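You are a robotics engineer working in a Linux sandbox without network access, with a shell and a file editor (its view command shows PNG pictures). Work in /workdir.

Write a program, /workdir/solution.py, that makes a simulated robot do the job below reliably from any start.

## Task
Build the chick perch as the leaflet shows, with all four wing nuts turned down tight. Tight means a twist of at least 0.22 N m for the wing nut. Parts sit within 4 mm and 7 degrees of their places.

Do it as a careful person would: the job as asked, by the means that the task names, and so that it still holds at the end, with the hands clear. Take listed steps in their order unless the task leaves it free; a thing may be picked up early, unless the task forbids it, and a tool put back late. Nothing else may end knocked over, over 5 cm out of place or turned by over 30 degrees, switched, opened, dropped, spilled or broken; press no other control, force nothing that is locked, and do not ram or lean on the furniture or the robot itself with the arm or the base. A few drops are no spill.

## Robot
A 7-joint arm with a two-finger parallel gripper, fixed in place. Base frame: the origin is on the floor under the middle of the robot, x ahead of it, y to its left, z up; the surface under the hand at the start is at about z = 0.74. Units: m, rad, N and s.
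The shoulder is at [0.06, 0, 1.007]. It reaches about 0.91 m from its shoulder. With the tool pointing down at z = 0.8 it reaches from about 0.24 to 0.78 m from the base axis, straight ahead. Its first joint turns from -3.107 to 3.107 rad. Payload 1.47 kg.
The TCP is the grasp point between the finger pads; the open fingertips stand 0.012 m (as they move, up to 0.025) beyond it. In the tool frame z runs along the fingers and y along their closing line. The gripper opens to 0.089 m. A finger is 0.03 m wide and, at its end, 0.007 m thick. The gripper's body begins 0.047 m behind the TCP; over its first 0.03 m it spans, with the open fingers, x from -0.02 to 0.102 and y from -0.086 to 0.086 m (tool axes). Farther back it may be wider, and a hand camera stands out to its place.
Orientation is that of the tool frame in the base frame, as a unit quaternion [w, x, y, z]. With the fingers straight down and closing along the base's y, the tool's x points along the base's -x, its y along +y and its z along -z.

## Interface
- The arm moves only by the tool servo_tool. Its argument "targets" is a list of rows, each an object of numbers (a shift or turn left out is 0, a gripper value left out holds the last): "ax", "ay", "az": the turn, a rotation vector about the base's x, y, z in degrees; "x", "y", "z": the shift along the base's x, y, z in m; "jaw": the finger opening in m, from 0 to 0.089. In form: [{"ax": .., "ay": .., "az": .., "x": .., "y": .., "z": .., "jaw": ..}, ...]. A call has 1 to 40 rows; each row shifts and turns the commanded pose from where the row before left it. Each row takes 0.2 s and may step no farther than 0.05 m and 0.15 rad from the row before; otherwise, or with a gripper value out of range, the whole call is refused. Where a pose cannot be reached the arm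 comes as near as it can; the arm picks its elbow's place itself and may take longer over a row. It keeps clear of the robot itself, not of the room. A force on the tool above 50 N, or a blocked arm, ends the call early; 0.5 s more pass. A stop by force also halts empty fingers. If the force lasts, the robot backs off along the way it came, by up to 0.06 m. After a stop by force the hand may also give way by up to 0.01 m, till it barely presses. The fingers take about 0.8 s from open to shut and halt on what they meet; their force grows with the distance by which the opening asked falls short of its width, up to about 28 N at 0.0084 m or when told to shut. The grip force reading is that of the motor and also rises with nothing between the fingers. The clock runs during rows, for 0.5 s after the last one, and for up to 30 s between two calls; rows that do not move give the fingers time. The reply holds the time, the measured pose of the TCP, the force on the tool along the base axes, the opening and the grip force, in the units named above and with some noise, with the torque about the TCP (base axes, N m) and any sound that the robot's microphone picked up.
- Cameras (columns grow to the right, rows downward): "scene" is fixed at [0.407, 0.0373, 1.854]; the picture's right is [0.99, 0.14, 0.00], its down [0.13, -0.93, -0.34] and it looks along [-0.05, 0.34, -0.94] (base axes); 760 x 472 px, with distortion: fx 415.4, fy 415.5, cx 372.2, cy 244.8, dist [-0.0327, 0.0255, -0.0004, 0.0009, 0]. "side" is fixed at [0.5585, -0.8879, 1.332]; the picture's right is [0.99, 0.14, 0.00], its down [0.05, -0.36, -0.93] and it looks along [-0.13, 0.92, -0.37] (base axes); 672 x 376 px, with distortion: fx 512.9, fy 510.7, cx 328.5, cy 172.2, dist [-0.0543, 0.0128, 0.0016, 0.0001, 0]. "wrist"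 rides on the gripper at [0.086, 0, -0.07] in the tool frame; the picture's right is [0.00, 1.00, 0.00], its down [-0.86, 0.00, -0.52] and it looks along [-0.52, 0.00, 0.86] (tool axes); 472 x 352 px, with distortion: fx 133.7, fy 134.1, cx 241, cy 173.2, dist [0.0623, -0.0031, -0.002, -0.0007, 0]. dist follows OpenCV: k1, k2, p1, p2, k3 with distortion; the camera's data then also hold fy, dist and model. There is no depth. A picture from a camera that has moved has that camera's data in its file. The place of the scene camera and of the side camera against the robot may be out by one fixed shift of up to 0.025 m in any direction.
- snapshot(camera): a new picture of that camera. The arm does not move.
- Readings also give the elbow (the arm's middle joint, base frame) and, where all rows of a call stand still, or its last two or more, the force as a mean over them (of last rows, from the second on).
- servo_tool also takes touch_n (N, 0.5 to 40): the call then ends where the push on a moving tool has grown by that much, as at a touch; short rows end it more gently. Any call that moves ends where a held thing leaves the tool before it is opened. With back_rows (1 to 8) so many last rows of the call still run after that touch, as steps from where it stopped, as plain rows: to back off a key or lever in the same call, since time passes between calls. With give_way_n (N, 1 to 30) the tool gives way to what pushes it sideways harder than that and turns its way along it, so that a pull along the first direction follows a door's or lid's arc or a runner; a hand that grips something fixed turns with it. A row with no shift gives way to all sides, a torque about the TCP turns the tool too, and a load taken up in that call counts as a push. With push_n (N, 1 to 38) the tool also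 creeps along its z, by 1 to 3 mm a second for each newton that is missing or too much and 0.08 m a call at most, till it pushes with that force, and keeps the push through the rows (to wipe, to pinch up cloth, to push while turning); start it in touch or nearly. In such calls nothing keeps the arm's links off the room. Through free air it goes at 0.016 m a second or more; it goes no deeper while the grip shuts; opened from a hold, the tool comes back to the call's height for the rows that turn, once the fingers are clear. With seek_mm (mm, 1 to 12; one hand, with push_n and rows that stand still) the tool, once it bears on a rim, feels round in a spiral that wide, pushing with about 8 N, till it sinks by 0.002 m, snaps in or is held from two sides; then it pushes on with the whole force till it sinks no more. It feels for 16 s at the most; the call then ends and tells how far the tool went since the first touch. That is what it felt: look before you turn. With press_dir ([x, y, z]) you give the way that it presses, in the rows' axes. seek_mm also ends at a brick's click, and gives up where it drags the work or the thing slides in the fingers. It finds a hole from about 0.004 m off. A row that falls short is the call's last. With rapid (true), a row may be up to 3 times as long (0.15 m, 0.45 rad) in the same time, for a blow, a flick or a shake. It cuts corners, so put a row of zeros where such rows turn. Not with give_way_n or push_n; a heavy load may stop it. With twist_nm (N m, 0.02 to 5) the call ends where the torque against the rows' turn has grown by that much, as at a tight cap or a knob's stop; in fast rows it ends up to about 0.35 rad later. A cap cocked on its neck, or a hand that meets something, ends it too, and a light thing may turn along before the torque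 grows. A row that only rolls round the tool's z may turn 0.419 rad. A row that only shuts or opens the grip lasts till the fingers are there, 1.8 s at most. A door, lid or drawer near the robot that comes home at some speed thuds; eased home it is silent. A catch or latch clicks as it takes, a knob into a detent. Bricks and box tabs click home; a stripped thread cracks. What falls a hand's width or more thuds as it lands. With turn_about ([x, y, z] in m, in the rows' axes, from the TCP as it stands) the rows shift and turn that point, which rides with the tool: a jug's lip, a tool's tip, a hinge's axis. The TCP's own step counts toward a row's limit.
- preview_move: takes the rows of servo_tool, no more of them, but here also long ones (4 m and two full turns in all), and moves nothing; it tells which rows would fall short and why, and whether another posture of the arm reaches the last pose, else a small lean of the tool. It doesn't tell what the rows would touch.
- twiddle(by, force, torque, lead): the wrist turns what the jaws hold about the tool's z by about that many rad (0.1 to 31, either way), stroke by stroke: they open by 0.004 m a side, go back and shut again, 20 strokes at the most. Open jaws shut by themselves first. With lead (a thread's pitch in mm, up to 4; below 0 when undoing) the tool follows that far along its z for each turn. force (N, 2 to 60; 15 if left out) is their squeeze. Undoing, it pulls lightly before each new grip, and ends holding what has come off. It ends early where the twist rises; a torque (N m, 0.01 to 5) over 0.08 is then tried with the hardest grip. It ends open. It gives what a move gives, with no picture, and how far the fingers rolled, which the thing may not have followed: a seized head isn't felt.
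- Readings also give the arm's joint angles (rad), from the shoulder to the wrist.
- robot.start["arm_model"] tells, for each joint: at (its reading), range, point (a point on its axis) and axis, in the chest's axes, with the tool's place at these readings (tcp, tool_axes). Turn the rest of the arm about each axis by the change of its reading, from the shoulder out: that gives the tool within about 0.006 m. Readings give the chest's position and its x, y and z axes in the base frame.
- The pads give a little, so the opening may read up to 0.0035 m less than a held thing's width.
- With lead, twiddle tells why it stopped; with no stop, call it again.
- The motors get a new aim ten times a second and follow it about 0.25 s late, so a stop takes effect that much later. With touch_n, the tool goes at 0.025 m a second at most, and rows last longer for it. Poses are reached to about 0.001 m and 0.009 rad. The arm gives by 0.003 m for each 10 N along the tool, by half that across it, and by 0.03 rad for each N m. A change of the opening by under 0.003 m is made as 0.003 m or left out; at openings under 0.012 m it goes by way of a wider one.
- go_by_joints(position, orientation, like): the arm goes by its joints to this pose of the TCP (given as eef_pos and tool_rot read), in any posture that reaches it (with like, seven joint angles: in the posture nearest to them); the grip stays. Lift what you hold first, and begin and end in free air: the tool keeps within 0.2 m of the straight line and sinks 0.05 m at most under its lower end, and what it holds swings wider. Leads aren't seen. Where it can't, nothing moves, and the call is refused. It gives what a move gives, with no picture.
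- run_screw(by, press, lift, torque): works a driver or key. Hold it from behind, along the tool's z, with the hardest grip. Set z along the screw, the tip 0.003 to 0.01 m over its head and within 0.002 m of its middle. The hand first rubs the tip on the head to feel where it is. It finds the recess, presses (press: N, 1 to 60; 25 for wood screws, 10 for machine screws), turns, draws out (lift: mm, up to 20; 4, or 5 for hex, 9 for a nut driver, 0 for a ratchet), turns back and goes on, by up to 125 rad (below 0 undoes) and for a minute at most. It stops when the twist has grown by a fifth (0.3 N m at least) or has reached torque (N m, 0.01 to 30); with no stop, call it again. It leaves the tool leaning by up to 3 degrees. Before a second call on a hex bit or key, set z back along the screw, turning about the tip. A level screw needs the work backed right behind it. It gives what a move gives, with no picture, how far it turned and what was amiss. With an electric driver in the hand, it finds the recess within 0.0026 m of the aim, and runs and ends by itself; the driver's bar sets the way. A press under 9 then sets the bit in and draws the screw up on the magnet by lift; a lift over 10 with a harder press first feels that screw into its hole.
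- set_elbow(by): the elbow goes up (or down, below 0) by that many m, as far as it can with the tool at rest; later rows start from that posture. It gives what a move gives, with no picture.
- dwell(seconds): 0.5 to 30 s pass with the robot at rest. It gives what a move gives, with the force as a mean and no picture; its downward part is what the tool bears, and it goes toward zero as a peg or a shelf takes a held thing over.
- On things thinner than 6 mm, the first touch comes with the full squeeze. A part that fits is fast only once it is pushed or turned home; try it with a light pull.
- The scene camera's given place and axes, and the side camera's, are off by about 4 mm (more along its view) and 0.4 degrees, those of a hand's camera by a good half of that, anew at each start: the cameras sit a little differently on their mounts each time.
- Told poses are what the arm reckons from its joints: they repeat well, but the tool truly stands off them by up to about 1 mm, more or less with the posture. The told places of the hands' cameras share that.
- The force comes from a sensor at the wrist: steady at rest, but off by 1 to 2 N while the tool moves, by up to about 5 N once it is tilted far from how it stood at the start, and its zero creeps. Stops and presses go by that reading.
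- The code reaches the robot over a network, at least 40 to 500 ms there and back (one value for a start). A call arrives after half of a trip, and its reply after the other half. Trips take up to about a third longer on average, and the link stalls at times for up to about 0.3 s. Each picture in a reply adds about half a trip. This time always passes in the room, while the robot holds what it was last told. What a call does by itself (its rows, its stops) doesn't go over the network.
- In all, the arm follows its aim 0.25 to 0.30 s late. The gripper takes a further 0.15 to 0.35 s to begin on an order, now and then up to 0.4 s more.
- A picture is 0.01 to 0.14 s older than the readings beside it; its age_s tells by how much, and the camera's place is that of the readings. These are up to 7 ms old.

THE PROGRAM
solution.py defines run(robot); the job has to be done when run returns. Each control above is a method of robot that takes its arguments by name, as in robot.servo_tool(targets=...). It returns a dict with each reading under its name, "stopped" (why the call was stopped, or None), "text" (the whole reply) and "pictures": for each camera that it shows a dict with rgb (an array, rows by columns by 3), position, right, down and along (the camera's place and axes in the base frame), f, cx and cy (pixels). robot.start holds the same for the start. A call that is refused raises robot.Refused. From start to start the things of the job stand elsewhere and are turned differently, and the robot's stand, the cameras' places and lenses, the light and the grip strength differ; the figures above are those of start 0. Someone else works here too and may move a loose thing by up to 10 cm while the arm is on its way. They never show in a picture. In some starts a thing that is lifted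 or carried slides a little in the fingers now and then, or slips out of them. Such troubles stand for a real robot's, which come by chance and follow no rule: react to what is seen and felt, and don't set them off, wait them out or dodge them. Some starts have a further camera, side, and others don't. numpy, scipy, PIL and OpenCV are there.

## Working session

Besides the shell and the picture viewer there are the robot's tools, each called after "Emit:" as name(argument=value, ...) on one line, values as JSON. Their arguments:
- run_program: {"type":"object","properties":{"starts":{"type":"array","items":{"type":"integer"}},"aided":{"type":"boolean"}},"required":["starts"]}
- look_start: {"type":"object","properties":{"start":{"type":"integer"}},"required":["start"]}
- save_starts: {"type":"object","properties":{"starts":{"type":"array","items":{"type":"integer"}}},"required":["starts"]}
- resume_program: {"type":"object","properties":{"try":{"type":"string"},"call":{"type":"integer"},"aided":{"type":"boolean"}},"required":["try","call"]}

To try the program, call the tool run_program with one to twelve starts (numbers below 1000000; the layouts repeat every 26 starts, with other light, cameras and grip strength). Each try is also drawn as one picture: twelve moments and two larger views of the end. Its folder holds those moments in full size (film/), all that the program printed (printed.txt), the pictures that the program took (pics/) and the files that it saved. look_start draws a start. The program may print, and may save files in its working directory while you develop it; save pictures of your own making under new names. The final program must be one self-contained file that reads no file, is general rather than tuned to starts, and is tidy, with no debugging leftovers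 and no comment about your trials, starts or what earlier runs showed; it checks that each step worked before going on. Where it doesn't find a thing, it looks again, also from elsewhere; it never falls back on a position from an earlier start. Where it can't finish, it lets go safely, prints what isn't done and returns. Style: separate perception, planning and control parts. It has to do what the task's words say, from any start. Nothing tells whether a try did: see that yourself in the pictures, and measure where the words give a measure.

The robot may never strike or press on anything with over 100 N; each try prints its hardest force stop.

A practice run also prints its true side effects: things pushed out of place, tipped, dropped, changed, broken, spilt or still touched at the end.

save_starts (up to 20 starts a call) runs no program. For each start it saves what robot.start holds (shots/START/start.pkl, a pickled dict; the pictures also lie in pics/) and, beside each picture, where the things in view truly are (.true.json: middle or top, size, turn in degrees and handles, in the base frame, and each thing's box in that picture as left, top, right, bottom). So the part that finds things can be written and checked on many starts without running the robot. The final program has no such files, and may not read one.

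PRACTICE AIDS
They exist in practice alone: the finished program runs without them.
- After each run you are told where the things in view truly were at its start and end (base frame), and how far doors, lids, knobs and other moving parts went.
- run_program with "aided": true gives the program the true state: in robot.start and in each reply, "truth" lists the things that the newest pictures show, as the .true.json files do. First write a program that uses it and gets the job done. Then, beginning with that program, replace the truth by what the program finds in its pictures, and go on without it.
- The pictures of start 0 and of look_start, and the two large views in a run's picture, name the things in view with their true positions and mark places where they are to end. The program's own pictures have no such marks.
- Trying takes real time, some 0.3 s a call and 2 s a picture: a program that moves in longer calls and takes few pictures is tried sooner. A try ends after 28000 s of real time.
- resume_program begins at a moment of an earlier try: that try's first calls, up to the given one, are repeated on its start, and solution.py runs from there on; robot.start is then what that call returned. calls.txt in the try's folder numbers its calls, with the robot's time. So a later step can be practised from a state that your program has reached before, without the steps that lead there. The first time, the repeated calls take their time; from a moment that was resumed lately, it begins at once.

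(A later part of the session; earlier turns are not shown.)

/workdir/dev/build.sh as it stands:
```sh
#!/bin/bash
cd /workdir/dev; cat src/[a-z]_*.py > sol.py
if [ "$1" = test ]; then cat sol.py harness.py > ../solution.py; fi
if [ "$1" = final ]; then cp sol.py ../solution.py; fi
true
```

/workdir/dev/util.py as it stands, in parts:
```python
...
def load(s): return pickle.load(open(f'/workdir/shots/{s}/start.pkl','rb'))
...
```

Emit:
run_program(starts=[536,537,538,539,540,541])

```text
start 536: the program ran to its end; ended at 1409 s after 643 calls; force stops 0; side effects: none; picture: runs/056_start536/film.png
truly, at the start (base frame, m): pale rail middle [0.457, 0.314, 0.749], turned -4.0 degrees; stained rail middle [0.455, 0.406, 0.749], turned -8.0 degrees; stained rail middle [0.476, 0.608, 0.749], turned -164.0 degrees; round spacer middle [0.46, -0.244, 0.762], turned 83.0 degrees; round spacer middle [0.46, -0.124, 0.762], turned 177.0 degrees; round spacer middle [0.304, -0.261, 0.762], turned -131.0 degrees; round spacer middle [0.328, -0.186, 0.762], turned 164.0 degrees; round spacer middle [0.3, -0.03, 0.762], turned 18.0 degrees; round spacer middle [0.352, -0.118, 0.762], turned -103.0 degrees; wooden peg middle [0.76, -0.168, 0.767], turned -150.0 degrees; wooden peg middle [0.558, -0.355, 0.77], turned 20.0 degrees; treat cup middle [0.565, -0.25, 0.784], turned -90.0 degrees; small mirror middle [0.565, -0.325, 0.806], turned 0.0 degrees; wing nut middle [0.723, -0.234, 0.75], turned 158.0 degrees; wing nut middle [0.677, 0.04, 0.75], turned 4.0 degrees; wing nut middle [0.398, -0.276, 0.75], turned -159.0 degrees
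truly, at the end (base frame, m): pale rail middle [0.38, 0.099, 0.779], turned 90.0 degrees; stained rail middle [0.465, 0.1, 0.832], turned 90.0 degrees; stained rail middle [0.55, 0.1, 0.877], turned 90.0 degrees; round spacer middle [0.55, -0.026, 0.8], turned 99.0 degrees; round spacer middle [0.466, -0.026, 0.8], turned 163.0 degrees; round spacer middle [0.55, 0.224, 0.8], turned -53.0 degrees; round spacer middle [0.466, 0.223, 0.8], turned -136.0 degrees; round spacer middle [0.551, -0.026, 0.845], turned 17.0 degrees; round spacer middle [0.551, 0.224, 0.845], turned -58.0 degrees; wooden peg middle [0.38, 0.224, 0.779], turned 145.0 degrees; wooden peg middle [0.38, -0.026, 0.779], turned 105.0 degrees; treat cup middle [0.466, 0.1, 0.846], turned 0.0 degrees; small mirror middle [0.55, 0.1, 0.913], turned -90.0 degrees; wing nut middle [0.465, 0.224, 0.852], turned -35.0 degrees; wing nut middle [0.465, -0.026, 0.852], turned 122.0 degrees; wing nut middle [0.55, 0.224, 0.897], turned -32.0 degrees
While trying to turn the front right wing nut down tight, the wing nut is no longer where it was.
While trying to turn the front left wing nut down tight, the wing nut slipped out of the fingers.
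While trying to turn the rear left wing nut down tight, the wing nut slipped out of the fingers.
The chick perch is built.

start 537: the program ran to its end; ended at 1203 s after 538 calls; force stops 0; side effects: none; picture: runs/056_start537/film.png
truly, at the start (base frame, m): pale rail middle [0.064, 0.662, 0.749], turned 38.0 degrees; stained rail middle [0.005, 0.716, 0.749], turned 45.0 degrees; stained rail middle [-0.039, 0.754, 0.749], turned 45.0 degrees; round spacer middle [0.317, 0.295, 0.762], turned -45.0 degrees; round spacer middle [0.38, 0.154, 0.762], turned -175.0 degrees; round spacer middle [0.39, 0.311, 0.762], turned -100.0 degrees; round spacer middle [0.428, 0.238, 0.762], turned 29.0 degrees; round spacer middle [0.066, 0.421, 0.762], turned 36.0 degrees; round spacer middle [0.701, 0.382, 0.762], turned -113.0 degrees; wooden peg middle [0.673, 0.291, 0.767], turned 53.0 degrees; wooden peg middle [0.444, 0.555, 0.767], turned -147.0 degrees; treat cup middle [0.541, 0.329, 0.784], turned -45.0 degrees; small mirror middle [0.594, 0.276, 0.806], turned 45.0 degrees; wing nut middle [0.531, 0.558, 0.75], turned -5.0 degrees; wing nut middle [0.54, 0.162, 0.75], turned -142.0 degrees; wing nut middle [0.465, 0.297, 0.75], turned -75.0 degrees
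truly, at the end (base frame, m): pale rail middle [0.163, 0.446, 0.779], turned 135.0 degrees; stained rail middle [0.222, 0.506, 0.832], turned -45.0 degrees; stained rail middle [0.283, 0.565, 0.877], turned -45.0 degrees; round spacer middle [0.134, 0.594, 0.8], turned 1.0 degrees; round spacer middle [0.371, 0.478, 0.845], turned -144.0 degrees; round spacer middle [0.193, 0.655, 0.8], turned -65.0 degrees; round spacer middle [0.311, 0.418, 0.8], turned 74.0 degrees; round spacer middle [0.37, 0.478, 0.8], turned 10.0 degrees; round spacer middle [0.194, 0.655, 0.845], turned -68.0 degrees; wooden peg middle [0.251, 0.357, 0.779], turned 85.0 degrees; wooden peg middle [0.074, 0.534, 0.779], turned -120.0 degrees; treat cup middle [0.222, 0.506, 0.846], turned 45.0 degrees; small mirror middle [0.283, 0.566, 0.913], turned -45.0 degrees; wing nut middle [0.371, 0.477, 0.897], turned 173.0 degrees; wing nut middle [0.311, 0.417, 0.852], turned 0.0 degrees; wing nut middle [0.194, 0.654, 0.897], turned 21.0 degrees
The chick perch is built.

start 538: the program ran to its end; ended at 1327 s after 600 calls; force stops 0; side effects: none; picture: runs/056_start538/film.png
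truly, at the start (base frame, m): pale rail middle [0.123, 0.607, 0.749], turned 36.0 degrees; stained rail middle [-0.036, 0.757, 0.749], turned 56.0 degrees; stained rail middle [0.031, 0.647, 0.749], turned 45.0 degrees; round spacer middle [0.394, 0.199, 0.762], turned 82.0 degrees; round spacer middle [0.267, 0.236, 0.762], turned -134.0 degrees; round spacer middle [0.641, 0.046, 0.762], turned -129.0 degrees; round spacer middle [0.512, 0.216, 0.762], turned -46.0 degrees; round spacer middle [0.475, 0.318, 0.762], turned 179.0 degrees; round spacer middle [0.555, 0.47, 0.762], turned 147.0 degrees; wooden peg middle [0.477, 0.505, 0.767], turned 120.0 degrees; wooden peg middle [0.57, 0.108, 0.767], turned 46.0 degrees; treat cup middle [0.612, 0.258, 0.784], turned -45.0 degrees; small mirror middle [0.665, 0.205, 0.806], turned 45.0 degrees; wing nut middle [0.46, 0.083, 0.75], turned -38.0 degrees; wing nut middle [0.541, 0.176, 0.75], turned -157.0 degrees; wing nut middle [0.617, 0.403, 0.75], turned 79.0 degrees
truly, at the end (base frame, m): pale rail middle [0.232, 0.375, 0.779], turned 135.0 degrees; stained rail middle [0.353, 0.495, 0.877], turned -45.0 degrees; stained rail middle [0.292, 0.435, 0.832], turned 135.0 degrees; round spacer middle [0.441, 0.406, 0.8], turned 84.0 degrees; round spacer middle [0.381, 0.347, 0.8], turned -104.0 degrees; round spacer middle [0.44, 0.406, 0.845], turned -91.0 degrees; round spacer middle [0.205, 0.524, 0.8], turned 0.0 degrees; round spacer middle [0.264, 0.584, 0.845], turned -116.0 degrees; round spacer middle [0.264, 0.583, 0.8], turned -180.0 degrees; wooden peg middle [0.144, 0.463, 0.779], turned 150.0 degrees; wooden peg middle [0.321, 0.286, 0.779], turned 70.0 degrees; treat cup middle [0.292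, 0.435, 0.846], turned 45.0 degrees; small mirror middle [0.353, 0.495, 0.913], turned -45.0 degrees; wing nut middle [0.441, 0.406, 0.897], turned 172.0 degrees; wing nut middle [0.381, 0.346, 0.852], turned -9.0 degrees; wing nut middle [0.204, 0.523, 0.852], turned -163.0 degrees
While trying to turn the front left wing nut down tight, the wing nut slipped out of the fingers.
The chick perch is built.

start 539: the program ran to its end; ended at 1525 s after 693 calls; force stops 0; side effects: none; picture: runs/056_start539/film.png
truly, at the start (base frame, m): pale rail middle [0.455, 0.287, 0.749], turned -5.0 degrees; stained rail middle [0.481, 0.37, 0.749], turned -4.0 degrees; stained rail middle [0.468, 0.487, 0.749], turned -176.0 degrees; round spacer middle [0.491, -0.309, 0.762], turned -100.0 degrees; round spacer middle [0.307, -0.292, 0.762], turned 35.0 degrees; round spacer middle [0.404, -0.298, 0.762], turned -154.0 degrees; round spacer middle [0.641, -0.235, 0.762], turned 161.0 degrees; round spacer middle [0.288, -0.192, 0.762], turned -160.0 degrees; round spacer middle [0.456, -0.402, 0.762], turned 77.0 degrees; wooden peg middle [0.327, -0.371, 0.767], turned -79.0 degrees; wooden peg middle [0.646, 0.041, 0.767], turned -26.0 degrees; treat cup middle [0.565, -0.3, 0.784], turned -90.0 degrees; small mirror middle [0.565, -0.375, 0.806], turned 0.0 degrees; wing nut middle [0.373, -0.236, 0.75], turned 61.0 degrees; wing nut middle [0.391, -0.168, 0.75], turned 63.0 degrees; wing nut middle [0.297, 0.036, 0.75], turned -169.0 degrees
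truly, at the end (base frame, m): pale rail middle [0.381, 0.049, 0.779], turned 90.0 degrees; stained rail middle [0.464, 0.05, 0.832], turned 90.0 degrees; stained rail middle [0.55, 0.05, 0.877], turned -90.0 degrees; round spacer middle [0.55, 0.176, 0.845], turned -70.0 degrees; round spacer middle [0.465, -0.075, 0.8], turned 50.0 degrees; round spacer middle [0.55, 0.176, 0.8], turned -87.0 degrees; round spacer middle [0.551, -0.075, 0.845], turned 161.0 degrees; round spacer middle [0.465, 0.175, 0.8], turned -84.0 degrees; round spacer middle [0.551, -0.075, 0.8], turned 109.0 degrees; wooden peg middle [0.38, 0.174, 0.779], turned 12.0 degrees; wooden peg middle [0.381, -0.076, 0.779], turned -47.0 degrees; treat cup middle [0.394, 0.374, 0.761], turned 157.0 degrees; small mirror middle [0.565, -0.375, 0.806], turned 0.0 degrees; wing nut middle [0.551, -0.075, 0.897], turned -64.0 degrees; wing nut middle [0.549, 0.175, 0.897], turned -37.0 degrees; wing nut middle [0.466, -0.075, 0.852], turned -67.0 degrees
While trying to put the cup in the front rail, the cup slipped out of the fingers.
While trying to put the cup in the front rail, the cup is no longer where it was.
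While trying to put the cup in the front rail, the arm does not get to its goal.
While trying to put the cup in the front rail, the arm does not get to its goal.
While trying to put the cup in the front rail, the arm does not get to its goal.
While trying to put the cup in the front rail, the arm does not get to its goal.
While trying to put the cup in the front rail, the arm does not get to its goal.
While trying to put the cup in the front rail, the arm does not get to its goal.
Stopped. Not done: put the cup in the front rail; put the mirror in the rear rail.

start 540: the program ran to its end; ended at 1257 s after 518 calls; force stops 0; side effects: none; picture: runs/056_start540/film.png
truly, at the start (base frame, m): pale rail middle [0.446, 0.307, 0.749], turned 0.0 degrees; stained rail middle [0.492, 0.398, 0.749], turned 12.0 degrees; stained rail middle [0.464, 0.551, 0.749], turned 0.0 degrees; round spacer middle [0.388, -0.199, 0.762], turned -27.0 degrees; round spacer middle [0.485, -0.29, 0.762], turned -45.0 degrees; round spacer middle [0.601, -0.412, 0.762], turned 136.0 degrees; round spacer middle [0.291, -0.06, 0.762], turned 51.0 degrees; round spacer middle [0.456, -0.153, 0.762], turned -76.0 degrees; round spacer middle [0.723, -0.114, 0.762], turned 80.0 degrees; wooden peg middle [0.292, 0.023, 0.767], turned -56.0 degrees; wooden peg middle [0.284, -0.149, 0.767], turned 43.0 degrees; treat cup middle [0.565, -0.25, 0.784], turned -90.0 degrees; small mirror middle [0.565, -0.325, 0.806], turned 0.0 degrees; wing nut middle [0.69, -0.322, 0.75], turned 111.0 degrees; wing nut middle [0.347, -0.38, 0.75], turned 24.0 degrees; wing nut middle [0.615, -0.109, 0.75], turned -169.0 degrees
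truly, at the end (base frame, m): pale rail middle [0.377, 0.1, 0.779], turned 90.0 degrees; stained rail middle [0.462, 0.1, 0.832], turned 91.0 degrees; stained rail middle [0.546, 0.101, 0.877], turned 90.0 degrees; round spacer middle [0.546, 0.226, 0.8], turned 35.0 degrees; round spacer middle [0.546, 0.226, 0.845], turned 45.0 degrees; round spacer middle [0.547, -0.024, 0.845], turned 166.0 degrees; round spacer middle [0.548, -0.024, 0.8], turned 70.0 degrees; round spacer middle [0.461, 0.226, 0.8], turned -30.0 degrees; round spacer middle [0.463, -0.026, 0.8], turned 66.0 degrees; wooden peg middle [0.376, 0.225, 0.779], turned -28.0 degrees; wooden peg middle [0.378, -0.025, 0.779], turned 77.0 degrees; treat cup middle [0.462, 0.1, 0.846], turned 0.0 degrees; small mirror middle [0.546, 0.1, 0.913], turned -90.0 degrees; wing nut middle [0.462, -0.025, 0.852], turned -58.0 degrees; wing nut middle [0.461, 0.225, 0.852], turned 160.0 degrees; wing nut middle [0.546, 0.226, 0.897], turned -33.0 degrees
The chick perch is built.

start 541: the program ran to its end; ended at 1909 s after 873 calls; force stops 0; side effects: none; picture: runs/056_start541/film.png
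truly, at the start (base frame, m): pale rail middle [0.152, 0.574, 0.749], turned 45.0 degrees; stained rail middle [0.075, 0.64, 0.749], turned 50.0 degrees; stained rail middle [-0.006, 0.749, 0.749], turned -123.0 degrees; round spacer middle [0.33, 0.169, 0.762], turned 49.0 degrees; round spacer middle [0.503, 0.044, 0.762], turned 9.0 degrees; round spacer middle [0.468, 0.236, 0.762], turned 26.0 degrees; round spacer middle [0.63, -0.005, 0.762], turned 120.0 degrees; round spacer middle [0.544, 0.12, 0.762], turned -157.0 degrees; round spacer middle [0.758, 0.267, 0.762], turned -176.0 degrees; wooden peg middle [0.537, 0.513, 0.767], turned 11.0 degrees; wooden peg middle [0.657, 0.417, 0.767], turned -27.0 degrees; treat cup middle [0.647, 0.223, 0.784], turned -45.0 degrees; small mirror middle [0.7, 0.17, 0.806], turned 45.0 degrees; wing nut middle [0.241, 0.256, 0.75], turned -136.0 degrees; wing nut middle [0.694, 0.095, 0.75], turned -5.0 degrees; wing nut middle [0.355, 0.112, 0.75], turned -38.0 degrees
truly, at the end (base frame, m): pale rail middle [0.269, 0.34, 0.779], turned 135.0 degrees; stained rail middle [0.329, 0.399, 0.832], turned 135.0 degrees; stained rail middle [0.389, 0.46, 0.877], turned 135.0 degrees; round spacer middle [0.418, 0.311, 0.8], turned 29.0 degrees; round spacer middle [0.241, 0.489, 0.8], turned 84.0 degrees; round spacer middle [0.478, 0.371, 0.845], turned 70.0 degrees; round spacer middle [0.478, 0.372, 0.8], turned 166.0 degrees; round spacer middle [0.301, 0.549, 0.8], turned -105.0 degrees; round spacer middle [0.301, 0.549, 0.845], turned -134.0 degrees; wooden peg middle [0.357, 0.251, 0.779], turned 14.0 degrees; wooden peg middle [0.181, 0.428, 0.779], turned 49.0 degrees; treat cup middle [0.329, 0.399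, 0.846], turned 45.0 degrees; small mirror middle [0.389, 0.459, 0.913], turned -45.0 degrees; wing nut middle [0.417, 0.311, 0.852], turned -24.0 degrees; wing nut middle [0.301, 0.548, 0.897], turned -173.0 degrees; wing nut middle [0.241, 0.488, 0.852], turned 12.0 degrees
While trying to set the left peg, the peg does not go in.
While trying to turn the front left wing nut down tight, the wing nut slipped out of the fingers.
While trying to turn the front left wing nut down tight, the wing nut slipped out of the fingers.
The chick perch is built.
```

```bash
cd /workdir/runs/056_start539; tail -n +600 calls.txt | awk '{printf "%s:%s:%s ", $1,$2,substr($4,1,5)}'; echo; ls pics | tail -40 | tr '\n' ' '; cd /workdir/dev; ./build.sh test
```

```text
600:1427.8:servo 601:1428.8:set_e 602:1429.0:snaps 603:1430.2:servo 604:1431.3:servo 605:1432.4:servo 606:1436.1:servo 607:1437.5:servo 608:1439.9:servo 609:1441.4:servo 610:1444.0:servo 611:1445.0:set_e 612:1445.9:servo 613:1446.9:set_e 614:1447.8:servo 615:1448.8:set_e 616:1449.7:servo 617:1450.7:servo 618:1451.7:set_e 619:1452.6:servo 620:1453.6:set_e 621:1454.5:servo 622:1455.5:set_e 623:1456.5:servo 624:1457.5:set_e 625:1458.4:servo 626:1459.4:set_e 627:1460.3:servo 628:1461.3:set_e 629:1462.2:servo 630:1463.2:servo 631:1464.2:set_e 632:1465.1:servo 633:1466.1:set_e 634:1467.1:servo 635:1468.1:set_e 636:1469.1:servo 637:1470.1:set_e 638:1471.0:servo 639:1472.1:set_e 640:1473.0:servo 641:1474.0:set_e 642:1474.9:servo 643:1475.8:servo 644:1476.8:set_e 645:1477.7:servo 646:1478.7:set_e 647:1479.6:servo 648:1480.6:set_e 649:1481.6:servo 650:1482.6:set_e 651:1483.5:servo 652:1484.5:set_e 653:1485.5:servo 654:1486.7:set_e 655:1487.6:servo 656:1488.5:servo 657:1489.5:set_e 658:1490.4:servo 659:1491.4:set_e 660:1492.3:servo 661:1493.3:set_e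 662:1494.3:servo 663:1495.4:set_e 664:1496.3:servo 665:1497.3:set_e 666:1498.2:servo 667:1499.2:set_e 668:1500.1:servo 669:1501.0:servo 670:1502.0:set_e 671:1502.9:servo 672:1504.0:set_e 673:1504.8:servo 674:1505.9:set_e 675:1507.0:servo 676:1508.0:set_e 677:1508.9:servo 678:1510.0:set_e 679:1510.9:servo 680:1511.9:set_e 681:1512.8:servo 682:1513.7:servo 683:1514.8:set_e 684:1515.7:servo 685:1516.7:set_e 686:1517.7:servo 687:1518.7:set_e 688:1519.6:servo 689:1520.6:set_e 690:1521.5:servo 691:1522.5:set_e 692:1523.5:servo 693:1524.5:set_e 
585_wrist.json 585_wrist.png 592_wrist.json 592_wrist.png 594_wrist.json 594_wrist.png 596_wrist.json 596_wrist.png 598_wrist.json 598_wrist.png 600_wrist.json 600_wrist.png 602_wrist.json 602_wrist.png 604_wrist.json 604_wrist.png 606_wrist.json 606_wrist.png 609_wrist.json 609_wrist.png 611_wrist.json 611_wrist.png 614_wrist.json 614_wrist.png 617_wrist.json 617_wrist.png 624_wrist.json 624_wrist.png 631_wrist.json 631_wrist.png 634_wrist.json 634_wrist.png 641_wrist.json 641_wrist.png 649_wrist.json 649_wrist.png 652_wrist.json 652_wrist.png 659_wrist.json 659_wrist.png 
```

Emit:
run_program(starts=[539], aided=true)

```text
start 539: the program ran to its end; ended at 1414 s after 620 calls; force stops 0; side effects: none; picture: runs/057_start539/film.png
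truly, at the start (base frame, m): pale rail middle [0.455, 0.287, 0.749], turned -5.0 degrees; stained rail middle [0.481, 0.37, 0.749], turned -4.0 degrees; stained rail middle [0.468, 0.487, 0.749], turned -176.0 degrees; round spacer middle [0.491, -0.309, 0.762], turned -100.0 degrees; round spacer middle [0.307, -0.292, 0.762], turned 35.0 degrees; round spacer middle [0.404, -0.298, 0.762], turned -154.0 degrees; round spacer middle [0.641, -0.235, 0.762], turned 161.0 degrees; round spacer middle [0.288, -0.192, 0.762], turned -160.0 degrees; round spacer middle [0.456, -0.402, 0.762], turned 77.0 degrees; wooden peg middle [0.327, -0.371, 0.767], turned -79.0 degrees; wooden peg middle [0.646, 0.041, 0.767], turned -26.0 degrees; treat cup middle [0.565, -0.3, 0.784], turned -90.0 degrees; small mirror middle [0.565, -0.375, 0.806], turned 0.0 degrees; wing nut middle [0.373, -0.236, 0.75], turned 61.0 degrees; wing nut middle [0.391, -0.168, 0.75], turned 63.0 degrees; wing nut middle [0.297, 0.036, 0.75], turned -169.0 degrees
truly, at the end (base frame, m): pale rail middle [0.379, 0.05, 0.779], turned 90.0 degrees; stained rail middle [0.464, 0.051, 0.832], turned 90.0 degrees; stained rail middle [0.549, 0.05, 0.877], turned -90.0 degrees; round spacer middle [0.549, 0.176, 0.845], turned -45.0 degrees; round spacer middle [0.464, -0.075, 0.8], turned 50.0 degrees; round spacer middle [0.549, 0.175, 0.8], turned -88.0 degrees; round spacer middle [0.55, -0.075, 0.845], turned 161.0 degrees; round spacer middle [0.464, 0.175, 0.8], turned -84.0 degrees; round spacer middle [0.55, -0.074, 0.8], turned 108.0 degrees; wooden peg middle [0.379, 0.175, 0.779], turned 15.0 degrees; wooden peg middle [0.38, -0.075, 0.779], turned -42.0 degrees; treat cup middle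 [0.464, 0.051, 0.846], turned -149.0 degrees; small mirror middle [0.549, 0.05, 0.913], turned -90.0 degrees; wing nut middle [0.549, -0.075, 0.897], turned -64.0 degrees; wing nut middle [0.549, 0.175, 0.897], turned -36.0 degrees; wing nut middle [0.464, -0.075, 0.852], turned -67.0 degrees
#277 spacer is no longer where it was
While trying to put the second rear left spacer on its bolt, the spacer is no longer where it was.
#532 cup slipped out of fingers
While trying to put the cup in the front rail, the cup slipped out of the fingers.
#556 arm has met something
While trying to put the cup in the front rail, the arm has met something.
The chick perch is built.
cpu 73 s, views 151, calls 620
```

```bash
cd /workdir/runs; grep -n "^  > plug" 057_start539/log.txt; awk '/#529 /,/#559 /' 057_start539/log.txt | cut -c1-215 | grep -v "view\|spot"
```

```text
911:  > plug cup    t=1192
940:  > plug cup    t=1226
992:  > plug cup    t=1307
1029:  > plug mirror    t=1347
      #529 servo 1 [0. 0. 0. 0.] [0.0]  -> [ 565.8 -300.1  813.4] F [1.04, 0.63, 0.55] T [-0.16, 0.14, 0.0] g 0.044 q [-14  34 -20  14   5]  
      #530 servo 6 [ 0.  0. 25.  0.]  {'touch_n': 8} -> [ 565.4 -300.3  839.4] F [1.1, 0.5, 0.4] T [-0.11, 0.16, 0.0] g 0.044 q [-14  32 -20  13   6]  
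  > present base   t=1211
      #531 servo 34 [-135.2  314.7   88.4   90.1]   -> [ 430.  -216.   852.4] F [1.1, 0.4, 0.9] T [-0.09, 0.15, -0.01] g 0.0059 q [ -8   2 -22   1   3] stopped in row 9: the held thing left the tool; the commande 
      #532 servo 3 [0. 0. 0. 0.]   -> [ 430.  -216.1  852.2] F [1.15, 0.5, 0.44] T [-0.11, 0.19, 0.0] g 0.0 q [ -8   2 -22   1   3]  
!! SETBACK the cup slipped out of the fingers
  > recover  t=1215
      #533 servo 10 [ 0.  0. 40.  0.]  {'touch_n': 6} -> [ 430.4 -216.1  892.6] F [1.0, 0.5, 0.2] T [-0.11, 0.13, -0.01] g 0.0 q [ -8  -2 -22  -2   5]  
      #534 servo 18 [-42.2  24.  197.2   2.9]   -> [ 388.4 -191.9 1090. ] F [1.15, 0.61, 0.45] T [-0.11, 0.2, -0.01] g 0.0 q [ -8 -20 -18  -6   6]  
      #535 servo 2 [0. 0. 0. 0.] [0.089]  -> [ 388.2 -191.9 1089.8] F [1.14, 0.49, 0.46] T [-0.09, 0.12, 0.0] g 0.0884 q [ -8 -20 -18  -6   6]  
      #536 go_by 0 [0. 0. 0. 0.]  {'position': [0.40530531717601853, -0.20190155504594132, 1.09], 'orientation': [5.910210816102059e-17, 0.9652106746560687, -0.2614734279615749, -1.6010629830761437e-17], 'like': [-0
  > plug cup    t=1226
  > fetch cup   t=1226
  > locate cup t=1226
  > hunt cup  t=1226
      #537 servo 20 [ -38.7   22.1 -235.4    0.2]   -> [ 366.7 -179.1  855. ] F [1.45, 0.57, 0.3] T [-0.16, 0.17, -0.03] g 0.0884 q [-29 -17  -1  -1   1]  
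      #539 servo 6 [ 92.1 -53.9   0.   -0. ]   -> [ 458.9 -233.7  854.5] F [1.48, 0.31, 0.44] T [-0.13, 0.19, -0.03] g 0.0884 q [-28   3  -2   0   0]  
      #541 servo 11 [-39.3  74.5   0.   59. ]   -> [ 419.6 -158.8  855.1] F [1.11, 0.58, 0.38] T [-0.09, 0.2, 0.0] g 0.0884 q [-23  -8  -3  14 -67]  
      #543 servo 11 [-145.    33.2    0.   -59. ]   -> [ 274.6 -126.1  853.9] F [0.97, 0.62, 0.45] T [-0.09, 0.18, -0.03] g 0.0884 q [-38 -48  12  13  -8]  
      #545 servo 7 [  49.  -131.9    0.6  -14. ]   -> [ 323.8 -257.8  855. ] F [1.29, -0.13, 0.3] T [-0.1, 0.15, -0.02] g 0.0884 q [-54 -15  10   5  -3]  
    SEARCH cup score 0.66 at [ 470.8 -206.9  758.9] lean 49 err[0.8 0.1 0.9] yaw0.0 tilt48
      #547 servo 12 [ 82.3  83.2 -13.9  17.6]   -> [ 405.9 -174.2  841.4] F [1.15, 0.46, 0.27] T [-0.13, 0.16, -0.02] g 0.0884 q [-43  -9  18   5  -3]  
    fit cup 1 score 0.81 moved [ 0.6  0.4 -0.1] [0.6 0.  1.7] err[1.4 0.5 0.8] yaw0.0 tilt48
    fit cup 1 score 0.79 moved [-0.  -0.  -0.1] [-0. -0. -0.] err[1.4 0.5 0.7] yaw0.0 tilt48
    grasp cost 1.4 open 61 lean 4
  > take cup   t=1252
      #549 servo 1 [0. 0. 0. 0.] [0.061]  -> [ 405.9 -174.3  841.5] F [1.05, 0.54, 0.57] T [-0.12, 0.18, -0.03] g 0.0605 q [-43  -9  17   5  -4]  
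      #550 servo 26 [ 63.3 -21.9  -5.5 127.3]   -> [ 468.8 -196.8  836.1] F [1.14, 0.51, 0.37] T [-0.11, 0.16, 0.01] g 0.0605 q [ -45   10   18    1 -128]  
    fit cup 2 score 0.62 moved [ 0.   0.1 -0.2] [ 0.1  0.  -0.6] err[1.4 0.5 0.6] yaw0.0 tilt48
    fit cup 1 score 0.57 moved [-0.3 -0.1 -0.3] [ 0. -0.  0.] err[1.8 0.5 0.3] yaw0.0 tilt48
      #552 servo 2 [ 0.2  0.1  0.  -0.6]   -> [ 469.  -196.   836.3] F [1.0, 0.8, 0.8] T [-0.16, 0.15, 0.01] g 0.0605 q [ -45   10   18    1 -128]  
      #553 servo 18 [  0.1   0.  -53.2   0. ]  {'touch_n': 4} -> [ 469.  -196.6  782.2] F [1.0, 0.7, 0.6] T [-0.15, 0.13, 0.01] g 0.0605 q [ -44   17   17   -2 -126]  
      #554 servo 1 [0. 0. 0. 0.] [0.0]  -> [ 469.  -196.7  782.5] F [1.03, 0.68, 0.7] T [-0.17, 0.12, 0.01] g 0.0455 q [ -44   17   17   -2 -126]  
      #555 servo 5 [-0.  0. 25.  0.]  {'touch_n': 8} -> [ 469.4 -196.2  807. ] F [0.8, 0.9, 0.3] T [-0.19, 0.12, 0.0] g 0.0455 q [ -44   14   18   -1 -127]  
  > set_down t=1269
      #556 servo 40 [-109.9  509.5   40.7  -35.4]   -> [364.5 137.9 860.1] F [1.1, 0.7, 0.1] T [-0.16, 0.2, -0.03] g 0.0455 q [ 33 -28   1  30 -61] stopped in row 32: the arm was blocked (arm near the robot's 
!! SETBACK the arm has met something
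  > recover  t=1278
      #557 servo 10 [ 0.  0. 40.  0.]  {'touch_n': 6} -> [365.1 137.7 899.7] F [0.8, 1.0, 0.7] T [-0.2, 0.21, -0.05] g 0.0455 q [ 21 -41  11  28 -58]  
  > set_down t=1280
      #558 servo 18 [ 21.9 225.8 -94.5  -5.2]   -> [386.4 363.4 805.5] F [0.9, 0.85, 0.68] T [-0.16, 0.2, 0.03] g 0.0455 q [ 69  30 -22  -7  13]  
    fit cup 1 score 1.00 moved [-0.4  0.1 -0.1] [-0. -0.  0.] err[ 0.2 -0.3  0.9] yaw0.0 tilt0
      #560 servo 2 [-0.3 -0.1  0.   0. ]   -> [386.3 363.4 805.5] F [0.9, 0.8, 0.7] T [-0.2, 0.2, 0.01] g 0.0455 q [ 69  30 -22  -7  13]  
      #561 servo 2 [ 0.  0.  0. -0.]   -> [386.3 363.4 805.5] F [0.8, 0.9, 0.7] T [-0.21, 0.21, 0.0] g 0.0455 q [ 69  30 -22  -7  13]  
      #562 servo 2 [-0.3  0.3  0.  -0. ]   -> [386.3 363.3 805.3] F [1.0, 0.7, 0.6] T [-0.18, 0.2, 0.02] g 0.0455 q [ 68  30 -22  -7  13]  
      #563 servo 2 [ 0.   0.4  0.  -0. ]   -> [386.2 364.6 805.1] F [1.0, 0.8, 0.5] T [-0.17, 0.19, 0.01] g 0.0455 q [ 69  30 -22  -7  13]  
      #564 servo 19 [  0.    0.  -27.9   0. ]  {'touch_n': 2} -> [386.1 363.9 785.4] F [0.7, 0.9, 1.0] T [-0.19, 0.17, -0.01] g 0.0455 q [ 67  35 -21  -7  14] stopped in row 16: the force on the tool changed by as m
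  > let_go t=1294
      #565 servo 1 [0. 0. 0. 0.] [0.0565]  -> [386.1 363.8 785.3] F [0.78, 0.78, 0.81] T [-0.18, 0.17, 0.0] g 0.0563 q [ 67  35 -21  -7  14]  
      #566 servo 8 [-0.1  0.1 36.3  0. ]  {'touch_n': 5} -> [385.9 363.6 821.1] F [0.8, 1.0, 0.6] T [-0.19, 0.17, -0.01] g 0.0563 q [ 68  26 -22  -7  12]  
      #567 servo 24 [-72.1 -81.2 268.9  -0. ]   -> [ 313.5  282.4 1091.2] F [0.82, 0.5, 0.39] T [-0.13, 0.12, -0.01] g 0.0563 q [ 22 -21  21   8  -7]  
      #568 servo 2 [0. 0. 0. 0.] [0.089]  -> [ 313.6  282.5 1091.1] F [1.02, 0.65, 0.45] T [-0.15, 0.15, -0.01] g 0.0889 q [ 22 -21  21   8  -7]  
      #569 go_by 0 [0. 0. 0. 0.]  {'position': [0.32720729101396595, 0.29765796416185086, 1.09], 'orientation': [5.591988302924753e-17, 0.9132409943533293, 0.40741979116452176, 2.4947267157945736e-17], 'like': [0.83
  > plug cup    t=1307
  > fetch cup   t=1307
    grasp cost 0.0 open 61 lean 0
  > locate cup t=1307
      #570 servo 22 [  18.    20.9 -255.8   -0. ]   -> [345.3 318.3 834.1] F [1.23, 0.92, 0.21] T [-0.14, 0.18, 0.0] g 0.0889 q [44  0  4  0  0]  
    fit cup 1 score 1.00 moved [ 0.3 -0.   0.3] [ 0. -0. -0.] err[ 0.  -0.7  0.8] yaw0.0 tilt0
    grasp cost 0.0 open 61 lean 0
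  > take cup   t=1312
      #572 servo 1 [0. 0. 0. 0.] [0.061]  -> [345.2 318.3 834.1] F [1.02, 0.69, 0.42] T [-0.17, 0.15, 0.0] g 0.0607 q [44  0  4  0  0]  
      #573 servo 8 [48.7 54.  -6.1 -0. ]   -> [394.  372.5 828.1] F [1.02, 0.68, 0.32] T [-0.12, 0.13, -0.01] g 0.0607 q [44 17  4 -2  1]  
    fit cup 2 score 0.75 moved [-0.   0.   0.3] [-0. -0.  0.] err[ 0.  -0.7  1.2] yaw0.0 tilt0
    fit cup 1 score 0.62 moved [-0.  -0.2  0.1] [-0. -0. -0.] err[ 0.1 -0.6  1.3] yaw0.0 tilt0
      #575 servo 13 [ -0.   -0.  -36.9   0. ]  {'touch_n': 4} -> [393.4 372.6 792.2] F [1.0, 0.6, 0.2] T [-0.14, 0.15, -0.01] g 0.0607 q [47 21  1 -1  1]  
      #576 servo 1 [0. 0. 0. 0.] [0.0]  -> [393.6 372.8 792.6] F [1.03, 0.7, 0.46] T [-0.17, 0.15, -0.01] g 0.0455 q [47 21  1 -1  1]  
      #577 servo 5 [ 0.  -0.  24.2  0. ]  {'touch_n': 8} -> [393.5 372.1 816. ] F [1.0, 0.8, 0.3] T [-0.15, 0.15, -0.02] g 0.0455 q [47 18  2 -1  1]  
  > present base   t=1323
      #578 servo 27 [  21.5 -322.3  112.4  -48. ]   -> [415.3  49.9 928.3] F [1.37, 0.45, 0.32] T [-0.11, 0.12, -0.02] g 0.0455 q [ 22 -19 -13  -5  12]  
    fit cup 1 score 0.79 moved [0.  0.  0.2] [ 0. -0.  0.] err[ 0.  -0.2  1.1] yaw0.0 tilt0
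    fit base 1 score 0.91 moved [-1.  -0.1  0.3] [-0. -0.  0.] 
      #580 servo 4 [ 49.    0.1 -14.9   0. ]   -> [464.2  49.8 913.7] F [1.28, 0.76, 0.15] T [-0.19, 0.12, -0.01] g 0.0455 q [ 22  -8 -14  -3   9]  
      #581 servo 4 [  0.   0. -13.   0.]  {'touch_n': 3} -> [464.2  49.9 900.7] F [0.9, 0.6, 0.5] T [-0.13, 0.13, -0.01] g 0.0455 q [ 22  -7 -14  -2   9]  
    fit cup 1 score 0.64 moved [-0.2  0.  -0.6] [-0.  0.  0.] err[ 0.1 -0.2  0.9] yaw0.0 tilt0
    fit base 2 score 0.93 moved [ 0.1 -0.  -0.2] [-0. -0. -0.] 
  > work_in     t=1333
      #583 servo 27 [  0.    0.  -26.1   0. ]  {'touch_n': 2.5} -> [464.4  50.3 892.5] F [0.9, 1.2, 0.0] T [-0.15, 0.14, -0.01] g 0.0455 q [ 22  -6 -14  -2   8] stopped in row 10: the force on the tool changed by as
      #584 servo 35 [  0.    0.  -17.4   0. ]  {'touch_n': 4.5} -> [463.8  50.6 877.4] F [0.8, 0.4, 1.0] T [-0.11, 0.13, -0.01] g 0.0455 q [ 22  -5 -14  -2   8] stopped in row 35: the force on the tool changed by as
  > let_go t=1344
      #585 servo 1 [0. 0. 0. 0.] [0.0565]  -> [463.8  50.6 877.4] F [0.91, 0.71, 0.59] T [-0.14, 0.13, -0.01] g 0.0563 q [ 22  -5 -14  -2   8]  
      #586 servo 5 [-0.   0.  24.8  0. ]  {'touch_n': 5} -> [464.6  50.1 902.6] F [0.9, 0.7, 0.2] T [-0.14, 0.11, -0.01] g 0.0563 q [ 21  -7 -14  -2   9]  
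  > confirm cup    t=1347
    SEAT cup score 0.66 at [464.5  50.2 846.3] lean 0 off [-0.   0.2 -0.4] 1 err[ 0.5 -0.8  0.3] yaw0.0 tilt0
  > plug mirror    t=1347
  > fetch mirror   t=1347
    grasp cost 0.1 open 28 lean 0
  > locate mirror t=1347
      #588 servo 1 [0. 0. 0. 0.] [0.089]  -> [464.2  50.2 902.3] F [0.89, 0.81, 0.24] T [-0.18, 0.13, -0.02] g 0.0889 q [ 21  -7 -14  -2   9]  
      #589 servo 21 [  66.7 -399.3  -14.7  -37. ]   -> [ 530.5 -348.9  888. ] F [0.94, 0.88, 0.42] T [-0.16, 0.14, -0.08] g 0.0889 q [ -9  16 -26  21 -16]  
    fit mirror 1 score 0.93 moved [-0.4  0.1  0. ] [-0.  -0.  -0.2] err[0.4 0.2 0.1] yaw-0.2 tilt0
    grasp cost 0.1 open 28 lean 0
  > take mirror   t=1354
      #591 servo 1 [0. 0. 0. 0.] [0.028]  -> [ 530.5 -349.   888.1] F [0.78, 0.81, 0.53] T [-0.15, 0.16, -0.08] g 0.0284 q [ -9  16 -26  21 -16]  
      #592 servo 14 [ 34.3 -25.6  -5.   35. ]   -> [ 565.4 -374.9  882.5] F [0.89, 0.7, 0.31] T [-0.17, 0.09, -0.01] g 0.0284 q [-22  37 -20  13 -44]  
    fit mirror 2 score 0.69 moved [-0.2 -0.1  0.1] [-0.  -0.   0.1] err[0.2 0.1 0.2] yaw-0.1 tilt0
    fit mirror 1 score 0.58 moved [ 0.  -0.2  0.1] [0. 0. 0.] err[ 0.2 -0.1  0.3] yaw-0.1 tilt0
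      #594 servo 11 [ -0.2  -0.1 -32.8   0. ]  {'touch_n': 4} -> [ 565.1 -374.7  849.4] F [0.7, 1.0, 0.3] T [-0.18, 0.1, 0.0] g 0.0284 q [-21  39 -21  16 -45]  
      #595 servo 1 [0. 0. 0. 0.] [0.0]  -> [ 565.1 -374.7  849.2] F [0.94, 0.74, 0.36] T [-0.14, 0.12, -0.01] g 0.0121 q [-21  39 -21  16 -45]  
      #596 servo 6 [ 0.  0. 25.  0.]  {'touch_n': 8} -> [ 564.9 -374.5  875. ] F [1.0, 1.0, -0.1] T [-0.19, 0.13, -0.01] g 0.0121 q [-21  38 -22  15 -45]  
  > present base   t=1366
      #597 servo 27 [-15.8 475.2 133.5 -89.7]   -> [ 549.2  100.  1008.3] F [0.6, 0.79, -0.19] T [-0.13, 0.12, -0.01] g 0.0121 q [ 41   5 -31   3  99]  
      #598 set_e 0 [0. 0. 0. 0.]  {'by': 0.1} -> [ 549.3   99.9 1008.2] F [0.9, 0.9, 0.0] T [-0.17, 0.12, -0.01] g 0.0121 q [ 41   5 -31   3  99]  
    fit mirror 1 score 0.85 moved [ 0.1 -0.2  1. ] [-0.  -0.2  0. ] err[0.5 0.2 0.1] yaw0.2 tilt0
    fit base 1 score 0.88 moved [ 0.3 -0.5  0.1] [-0.  0. -0.] 
      #600 servo 4 [  0.2 -50.6 -15.9  -0. ]   -> [549.4  49.5 992.7] F [1.23, 0.59, -0.43] T [-0.18, 0.18, 0.0] g 0.0121 q [ 38   4 -33   2  94]  
      #601 set_e 0 [0. 0. 0. 0.]  {'by': 0.1} -> [549.5  49.6 992.8] F [1.0, 0.9, -0.4] T [-0.17, 0.15, -0.01] g 0.0121 q [ 38   4 -33   2  94]  
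      #602 servo 4 [  0.   0. -13.   0.]  {'touch_n': 3} -> [549.5  49.6 979.1] F [1.0, 0.6, 0.1] T [-0.13, 0.14, 0.0] g 0.0121 q [ 38   4 -33   3  94]  
    fit mirror 1 score 0.94 moved [-0.  -0.2 -0.1] [-0.  0.  0.] err[0.9 0.6 0.9] yaw0.2 tilt0
    fit base 2 score 0.91 moved [-0.   0.1  0.3] [-0.  0.  0.] 
  > work_in     t=1378
      #604 servo 2 [-0.3 -0.   0.   0. ]   -> [549.6  49.6 979.2] F [1.1, 0.7, -0.1] T [-0.14, 0.16, 0.0] g 0.0121 q [ 38   4 -33   3  94]  
      #605 servo 27 [  0.    0.  -26.1   0. ]  {'touch_n': 2.5} -> [549.4  50.2 971.5] F [0.9, 0.8, 0.1] T [-0.16, 0.13, -0.02] g 0.0121 q [ 38   5 -33   3  94] stopped in row 10: the force on the tool changed by as
      #606 servo 36 [  0.    0.  -17.6   0. ]  {'touch_n': 4.5} -> [549.2  50.1 970.4] F [0.7, 1.5, -0.3] T [-0.08, 0.14, -0.01] g 0.0121 q [ 38   5 -33   3  94] stopped in row 6: the force on the tool changed by as
      #607 servo 6 [0.1 0.2 3.  0. ]   -> [549.3  49.3 973.9] F [0.98, 0.84, -0.01] T [-0.17, 0.15, -0.02] g 0.0121 q [ 38   5 -33   3  94]  
      #608 servo 2 [ 0.   0.  -0.5  0. ]   -> [549.3  49.3 974. ] F [1.0, 0.7, -0.1] T [-0.13, 0.15, -0.02] g 0.0121 q [ 38   5 -33   3  94]  
      #609 servo 2 [ 0.   0.  -0.6 -0. ]   -> [549.4  49.1 972.6] F [0.8, 1.1, 0.0] T [-0.17, 0.12, -0.02] g 0.0121 q [ 38   5 -33   3  94]  
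      #610 servo 2 [-0.2 -0.2  0.  -0. ]   -> [549.3  49.  972.7] F [0.8, 1.0, 0.2] T [-0.15, 0.11, -0.02] g 0.0121 q [ 38   5 -33   3  94]  
      #611 servo 20 [  0.    0.  -19.5   0. ]  {'touch_n': 2.5} -> [549.5  50.1 971.3] F [1.0, 1.6, 0.6] T [-0.13, 0.13, -0.01] g 0.0121 q [ 38   5 -33   3  94] stopped in row 5: the force on the tool changed by as 
      #612 servo 6 [-0.8  0.3  3.   0. ]   -> [548.   49.8 974.2] F [0.97, 0.91, -0.01] T [-0.16, 0.16, -0.01] g 0.0121 q [ 38   4 -33   3  94]  
      #613 servo 2 [-0.2 -0.3  0.  -0. ]   -> [548.1  49.8 974.2] F [1.0, 1.1, 0.1] T [-0.2, 0.14, -0.01] g 0.0121 q [ 38   4 -33   3  94]  
      #614 servo 21 [  0.    0.  -20.4   0. ]  {'touch_n': 2.5} -> [548.5  49.9 969.2] F [1.1, 1.7, 0.1] T [-0.18, 0.08, 0.0] g 0.0121 q [ 38   5 -33   3  93] stopped in row 7: the force on the tool changed by as mu
      #615 servo 31 [  0.    0.  -15.3   0. ]  {'touch_n': 4.5} -> [548.7  50.2 956.2] F [1.2, 2.2, 1.0] T [-0.16, 0.1, -0.01] g 0.0121 q [ 37   5 -33   3  93] stopped in row 31: the force on the tool changed by as 
  > let_go t=1403
      #616 servo 1 [0. 0. 0. 0.] [0.023100000000000002]  -> [548.1  49.4 955.7] F [1.31, 1.4, 0.3] T [-0.21, 0.13, -0.01] g 0.0229 q [ 37   5 -33   3  93]  
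      #617 servo 8 [-0.1 -0.  39.1  0. ]  {'touch_n': 5} -> [548.2  49.3 995.4] F [1.1, 1.0, 0.0] T [-0.19, 0.15, -0.01] g 0.0229 q [ 37   3 -32   2  94]  
  > confirm mirror    t=1407
    SEAT mirror score 0.89 at [549.4  50.  914.4] lean 0 off [-0.5  0.3  0.3] 1 err[0.4 0.  1.4] yaw0.3 tilt0
      #619 servo 24 [-110.1  -11.4   95.2   95.7]   -> [ 437.9   38.2 1090.4] F [0.86, 0.96, 0.44] T [-0.2, 0.14, -0.01] g 0.0229 q [ 45 -23 -31 -12  11]  
      #620 set_e 0 [0. 0. 0. 0.]  {'by': 0.1} -> [ 437.9   38.3 1090.1] F [1.0, 0.9, 0.3] T [-0.17, 0.14, -0.01] g 0.0229 q [ 27 -20 -17  -6   6]  
```

```bash
cd /workdir/runs/056_start539; sed -n 560,612p calls.txt | awk '{printf "%s:%s:%s ", $1,$2,substr($4,1,5)}'; echo; ls pics | grep png | tail -12 | tr '\n' ' '; python3 - <<'EOF'
import json,glob,numpy as np
np.set_printoptions(precision=3,suppress=True)
for f in sorted(glob.glob('pics/*wrist.json'))[-14:]:
    d=json.load(open(f)); print(f[5:8], np.array(d['position']), np.array(d['along']), np.array(d['right']))
EOF
```

```text
560:1319.0:servo 561:1319.1:snaps 562:1320.3:servo 563:1324.6:servo 564:1326.5:servo 565:1328.3:servo 566:1337.7:servo 567:1339.2:servo 568:1339.3:snaps 569:1340.5:servo 570:1344.3:servo 571:1345.6:servo 572:1348.1:servo 573:1349.6:servo 574:1351.9:servo 575:1352.1:snaps 576:1362.2:servo 577:1366.2:servo 578:1366.3:snaps 579:1367.5:servo 580:1372.6:servo 581:1374.5:servo 582:1376.4:servo 583:1385.6:servo 584:1385.8:snaps 585:1387.0:servo 586:1388.2:servo 587:1392.0:servo 588:1393.3:servo 589:1396.2:servo 590:1397.7:servo 591:1402.5:servo 592:1402.7:snaps 593:1405.0:servo 594:1408.8:servo 595:1409.0:snaps 596:1410.2:servo 597:1415.2:servo 598:1417.2:servo 599:1418.9:servo 600:1427.8:servo 601:1428.8:set_e 602:1429.0:snaps 603:1430.2:servo 604:1431.3:servo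 605:1432.4:servo 606:1436.1:servo 607:1437.5:servo 608:1439.9:servo 609:1441.4:servo 610:1444.0:servo 611:1445.0:set_e 612:1445.9:servo 
606_wrist.png 609_wrist.png 611_wrist.png 614_wrist.png 617_wrist.png 624_wrist.png 631_wrist.png 634_wrist.png 641_wrist.png 649_wrist.png 652_wrist.png 659_wrist.png 602 [ 0.356 -0.186  0.94 ] [-0.311  0.191 -0.931] [-0.533 -0.846  0.005]
604 [ 0.446 -0.244  0.939] [-0.311  0.191 -0.931] [-0.533 -0.846  0.004]
606 [ 0.412 -0.097  0.939] [-0.346  0.092 -0.934] [-0.263 -0.965  0.002]
609 [ 0.265 -0.13   0.94 ] [ 0.19   0.306 -0.933] [-0.846  0.533  0.002]
611 [ 0.298 -0.277  0.94 ] [-0.238  0.273 -0.932] [-0.758 -0.652  0.002]
614 [ 0.355 -0.186  0.92 ] [-0.307  0.192 -0.932] [-0.532 -0.847  0.001]
617 [ 0.425 -0.239  0.9  ] [-0.423  0.309 -0.852] [-0.579 -0.815 -0.008]
624 [0.451 0.436 0.868] [-0.345 -0.388 -0.855] [ 0.747 -0.665  0.001]
631 [0.394 0.372 0.919] [-0.24  -0.275 -0.931] [ 0.747 -0.665  0.004]
634 [0.475 0.463 0.828] [-0.643 -0.727 -0.243] [ 0.746 -0.666  0.02 ]
641 [0.389 0.38  0.905] [ 0.234 -0.216 -0.948] [-0.667 -0.745  0.005]
649 [0.395 0.372 0.922] [-0.242 -0.267 -0.933] [ 0.744 -0.668 -0.002]
652 [0.495 0.286 0.848] [-0.682  0.592 -0.429] [-0.655 -0.756 -0.001]
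659 [0.385 0.362 0.918] [ 0.236  0.263 -0.935] [ 0.744 -0.668  0.   ]
```

```bash
cd /workdir; grep "#556" runs/057_start539/log.txt | cut -c150-400; cat > solution.py <<'EOF'
import numpy as np
def run(robot):
    print(robot.start['text'][:900])
    r = robot.servo_tool(targets=[{'z': 0.02}]*3)
    print(r['stopped'], r['text'][:900])
    print([ (j['range']) for j in robot.start.get('arm_model',{}).get('joints',[])] if 'arm_model' in robot.start else '')
EOF
```

```text
topped in row 32: the arm was blocked (arm near the robot's 
```

Emit:
resume_program(try="056_start539", call=610, aided=true)

```text
start 539: the program ran to its end; ended at 1445 s after 1 calls; force stops 0; side effects: none; picture: runs/058_start539/film.png
truly, at the start (base frame, m): pale rail middle [0.455, 0.287, 0.749], turned -5.0 degrees; stained rail middle [0.481, 0.37, 0.749], turned -4.0 degrees; stained rail middle [0.468, 0.487, 0.749], turned -176.0 degrees; round spacer middle [0.491, -0.309, 0.762], turned -100.0 degrees; round spacer middle [0.307, -0.292, 0.762], turned 35.0 degrees; round spacer middle [0.404, -0.298, 0.762], turned -154.0 degrees; round spacer middle [0.641, -0.235, 0.762], turned 161.0 degrees; round spacer middle [0.288, -0.192, 0.762], turned -160.0 degrees; round spacer middle [0.456, -0.402, 0.762], turned 77.0 degrees; wooden peg middle [0.327, -0.371, 0.767], turned -79.0 degrees; wooden peg middle [0.646, 0.041, 0.767], turned -26.0 degrees; treat cup middle [0.565, -0.3, 0.784], turned -90.0 degrees; small mirror middle [0.565, -0.375, 0.806], turned 0.0 degrees; wing nut middle [0.373, -0.236, 0.75], turned 61.0 degrees; wing nut middle [0.391, -0.168, 0.75], turned 63.0 degrees; wing nut middle [0.297, 0.036, 0.75], turned -169.0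 degrees
truly, at the end (base frame, m): pale rail middle [0.381, 0.049, 0.779], turned 90.0 degrees; stained rail middle [0.464, 0.05, 0.832], turned 90.0 degrees; stained rail middle [0.55, 0.05, 0.877], turned -90.0 degrees; round spacer middle [0.55, 0.176, 0.845], turned -70.0 degrees; round spacer middle [0.465, -0.075, 0.8], turned 50.0 degrees; round spacer middle [0.55, 0.176, 0.8], turned -87.0 degrees; round spacer middle [0.551, -0.075, 0.845], turned 161.0 degrees; round spacer middle [0.465, 0.175, 0.8], turned -84.0 degrees; round spacer middle [0.551, -0.075, 0.8], turned 109.0 degrees; wooden peg middle [0.38, 0.174, 0.779], turned 12.0 degrees; wooden peg middle [0.381, -0.076, 0.779], turned -47.0 degrees; treat cup middle [0.394, 0.374, 0.761], turned 157.0 degrees; small mirror middle [0.565, -0.375, 0.806], turned 0.0 degrees; wing nut middle [0.551, -0.075, 0.897], turned -64.0 degrees; wing nut middle [0.549, 0.175, 0.897], turned -37.0 degrees; wing nut middle [0.466, -0.075, 0.852], turned -67.0 degrees
clock: 1444.0
eef_pos: [0.3857, 0.3639, 1.0719]
tool_rot: [-0.18, 0.82, 0.367, 0.401]
contact_force: [1.2, 1.0, 0.4]
wrist_torque: [-0.18, 0.2, 0.01]
finger_gap: 0.0889
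gripper_force: 0.1
joint angles: [3.058, 0.698, -2.25, 2.487, 1.34, 0.447, -0.97]
elbow: [-0.099, 0.0539, 1.253]
out of reach, approached as far as the arm can: row 9 (row 9: the arm would meet the robot's body; short by 0.019 m and 0.0 rad)
joints allow a turn about the tool's z of: [0.0, -2.094]
chest position: [-0.0001, -0.0001, 1.007]
chest axes: [[1.0, 0.0, 0.0], [0.0, 1.0, 0.0], [0.0, 0.0, 1.0]]
None clock: 1444.8
eef_pos: [0.3858, 0.3638, 1.0718]
tool_rot: [-0.18, 0.82, 0.367, 0.401]
contact_force: [1.3, 1.2, 0.5]
wrist_torque: [-0.2, 0.21, 0.01]
finger_gap: 0.0889
gripper_force: 0.0
joint angles: [3.058, 0.698, -2.251, 2.487, 1.342, 0.447, -0.972]
elbow: [-0.099, 0.0539, 1.253]
out of reach, approached as far as the arm can: row 1 (row 1: the arm would meet the robot's body; short by 0.02 m and 0.0 rad)
joints allow a turn about the tool's z of: [0.0, -2.094]
chest position: [-0.0001, -0.0001, 1.007]
chest axes: [[1.0, 0.0, 0.0], [0.0, 1.0, 0.0], [0.0, 0.0, 1.0]]
[]
```

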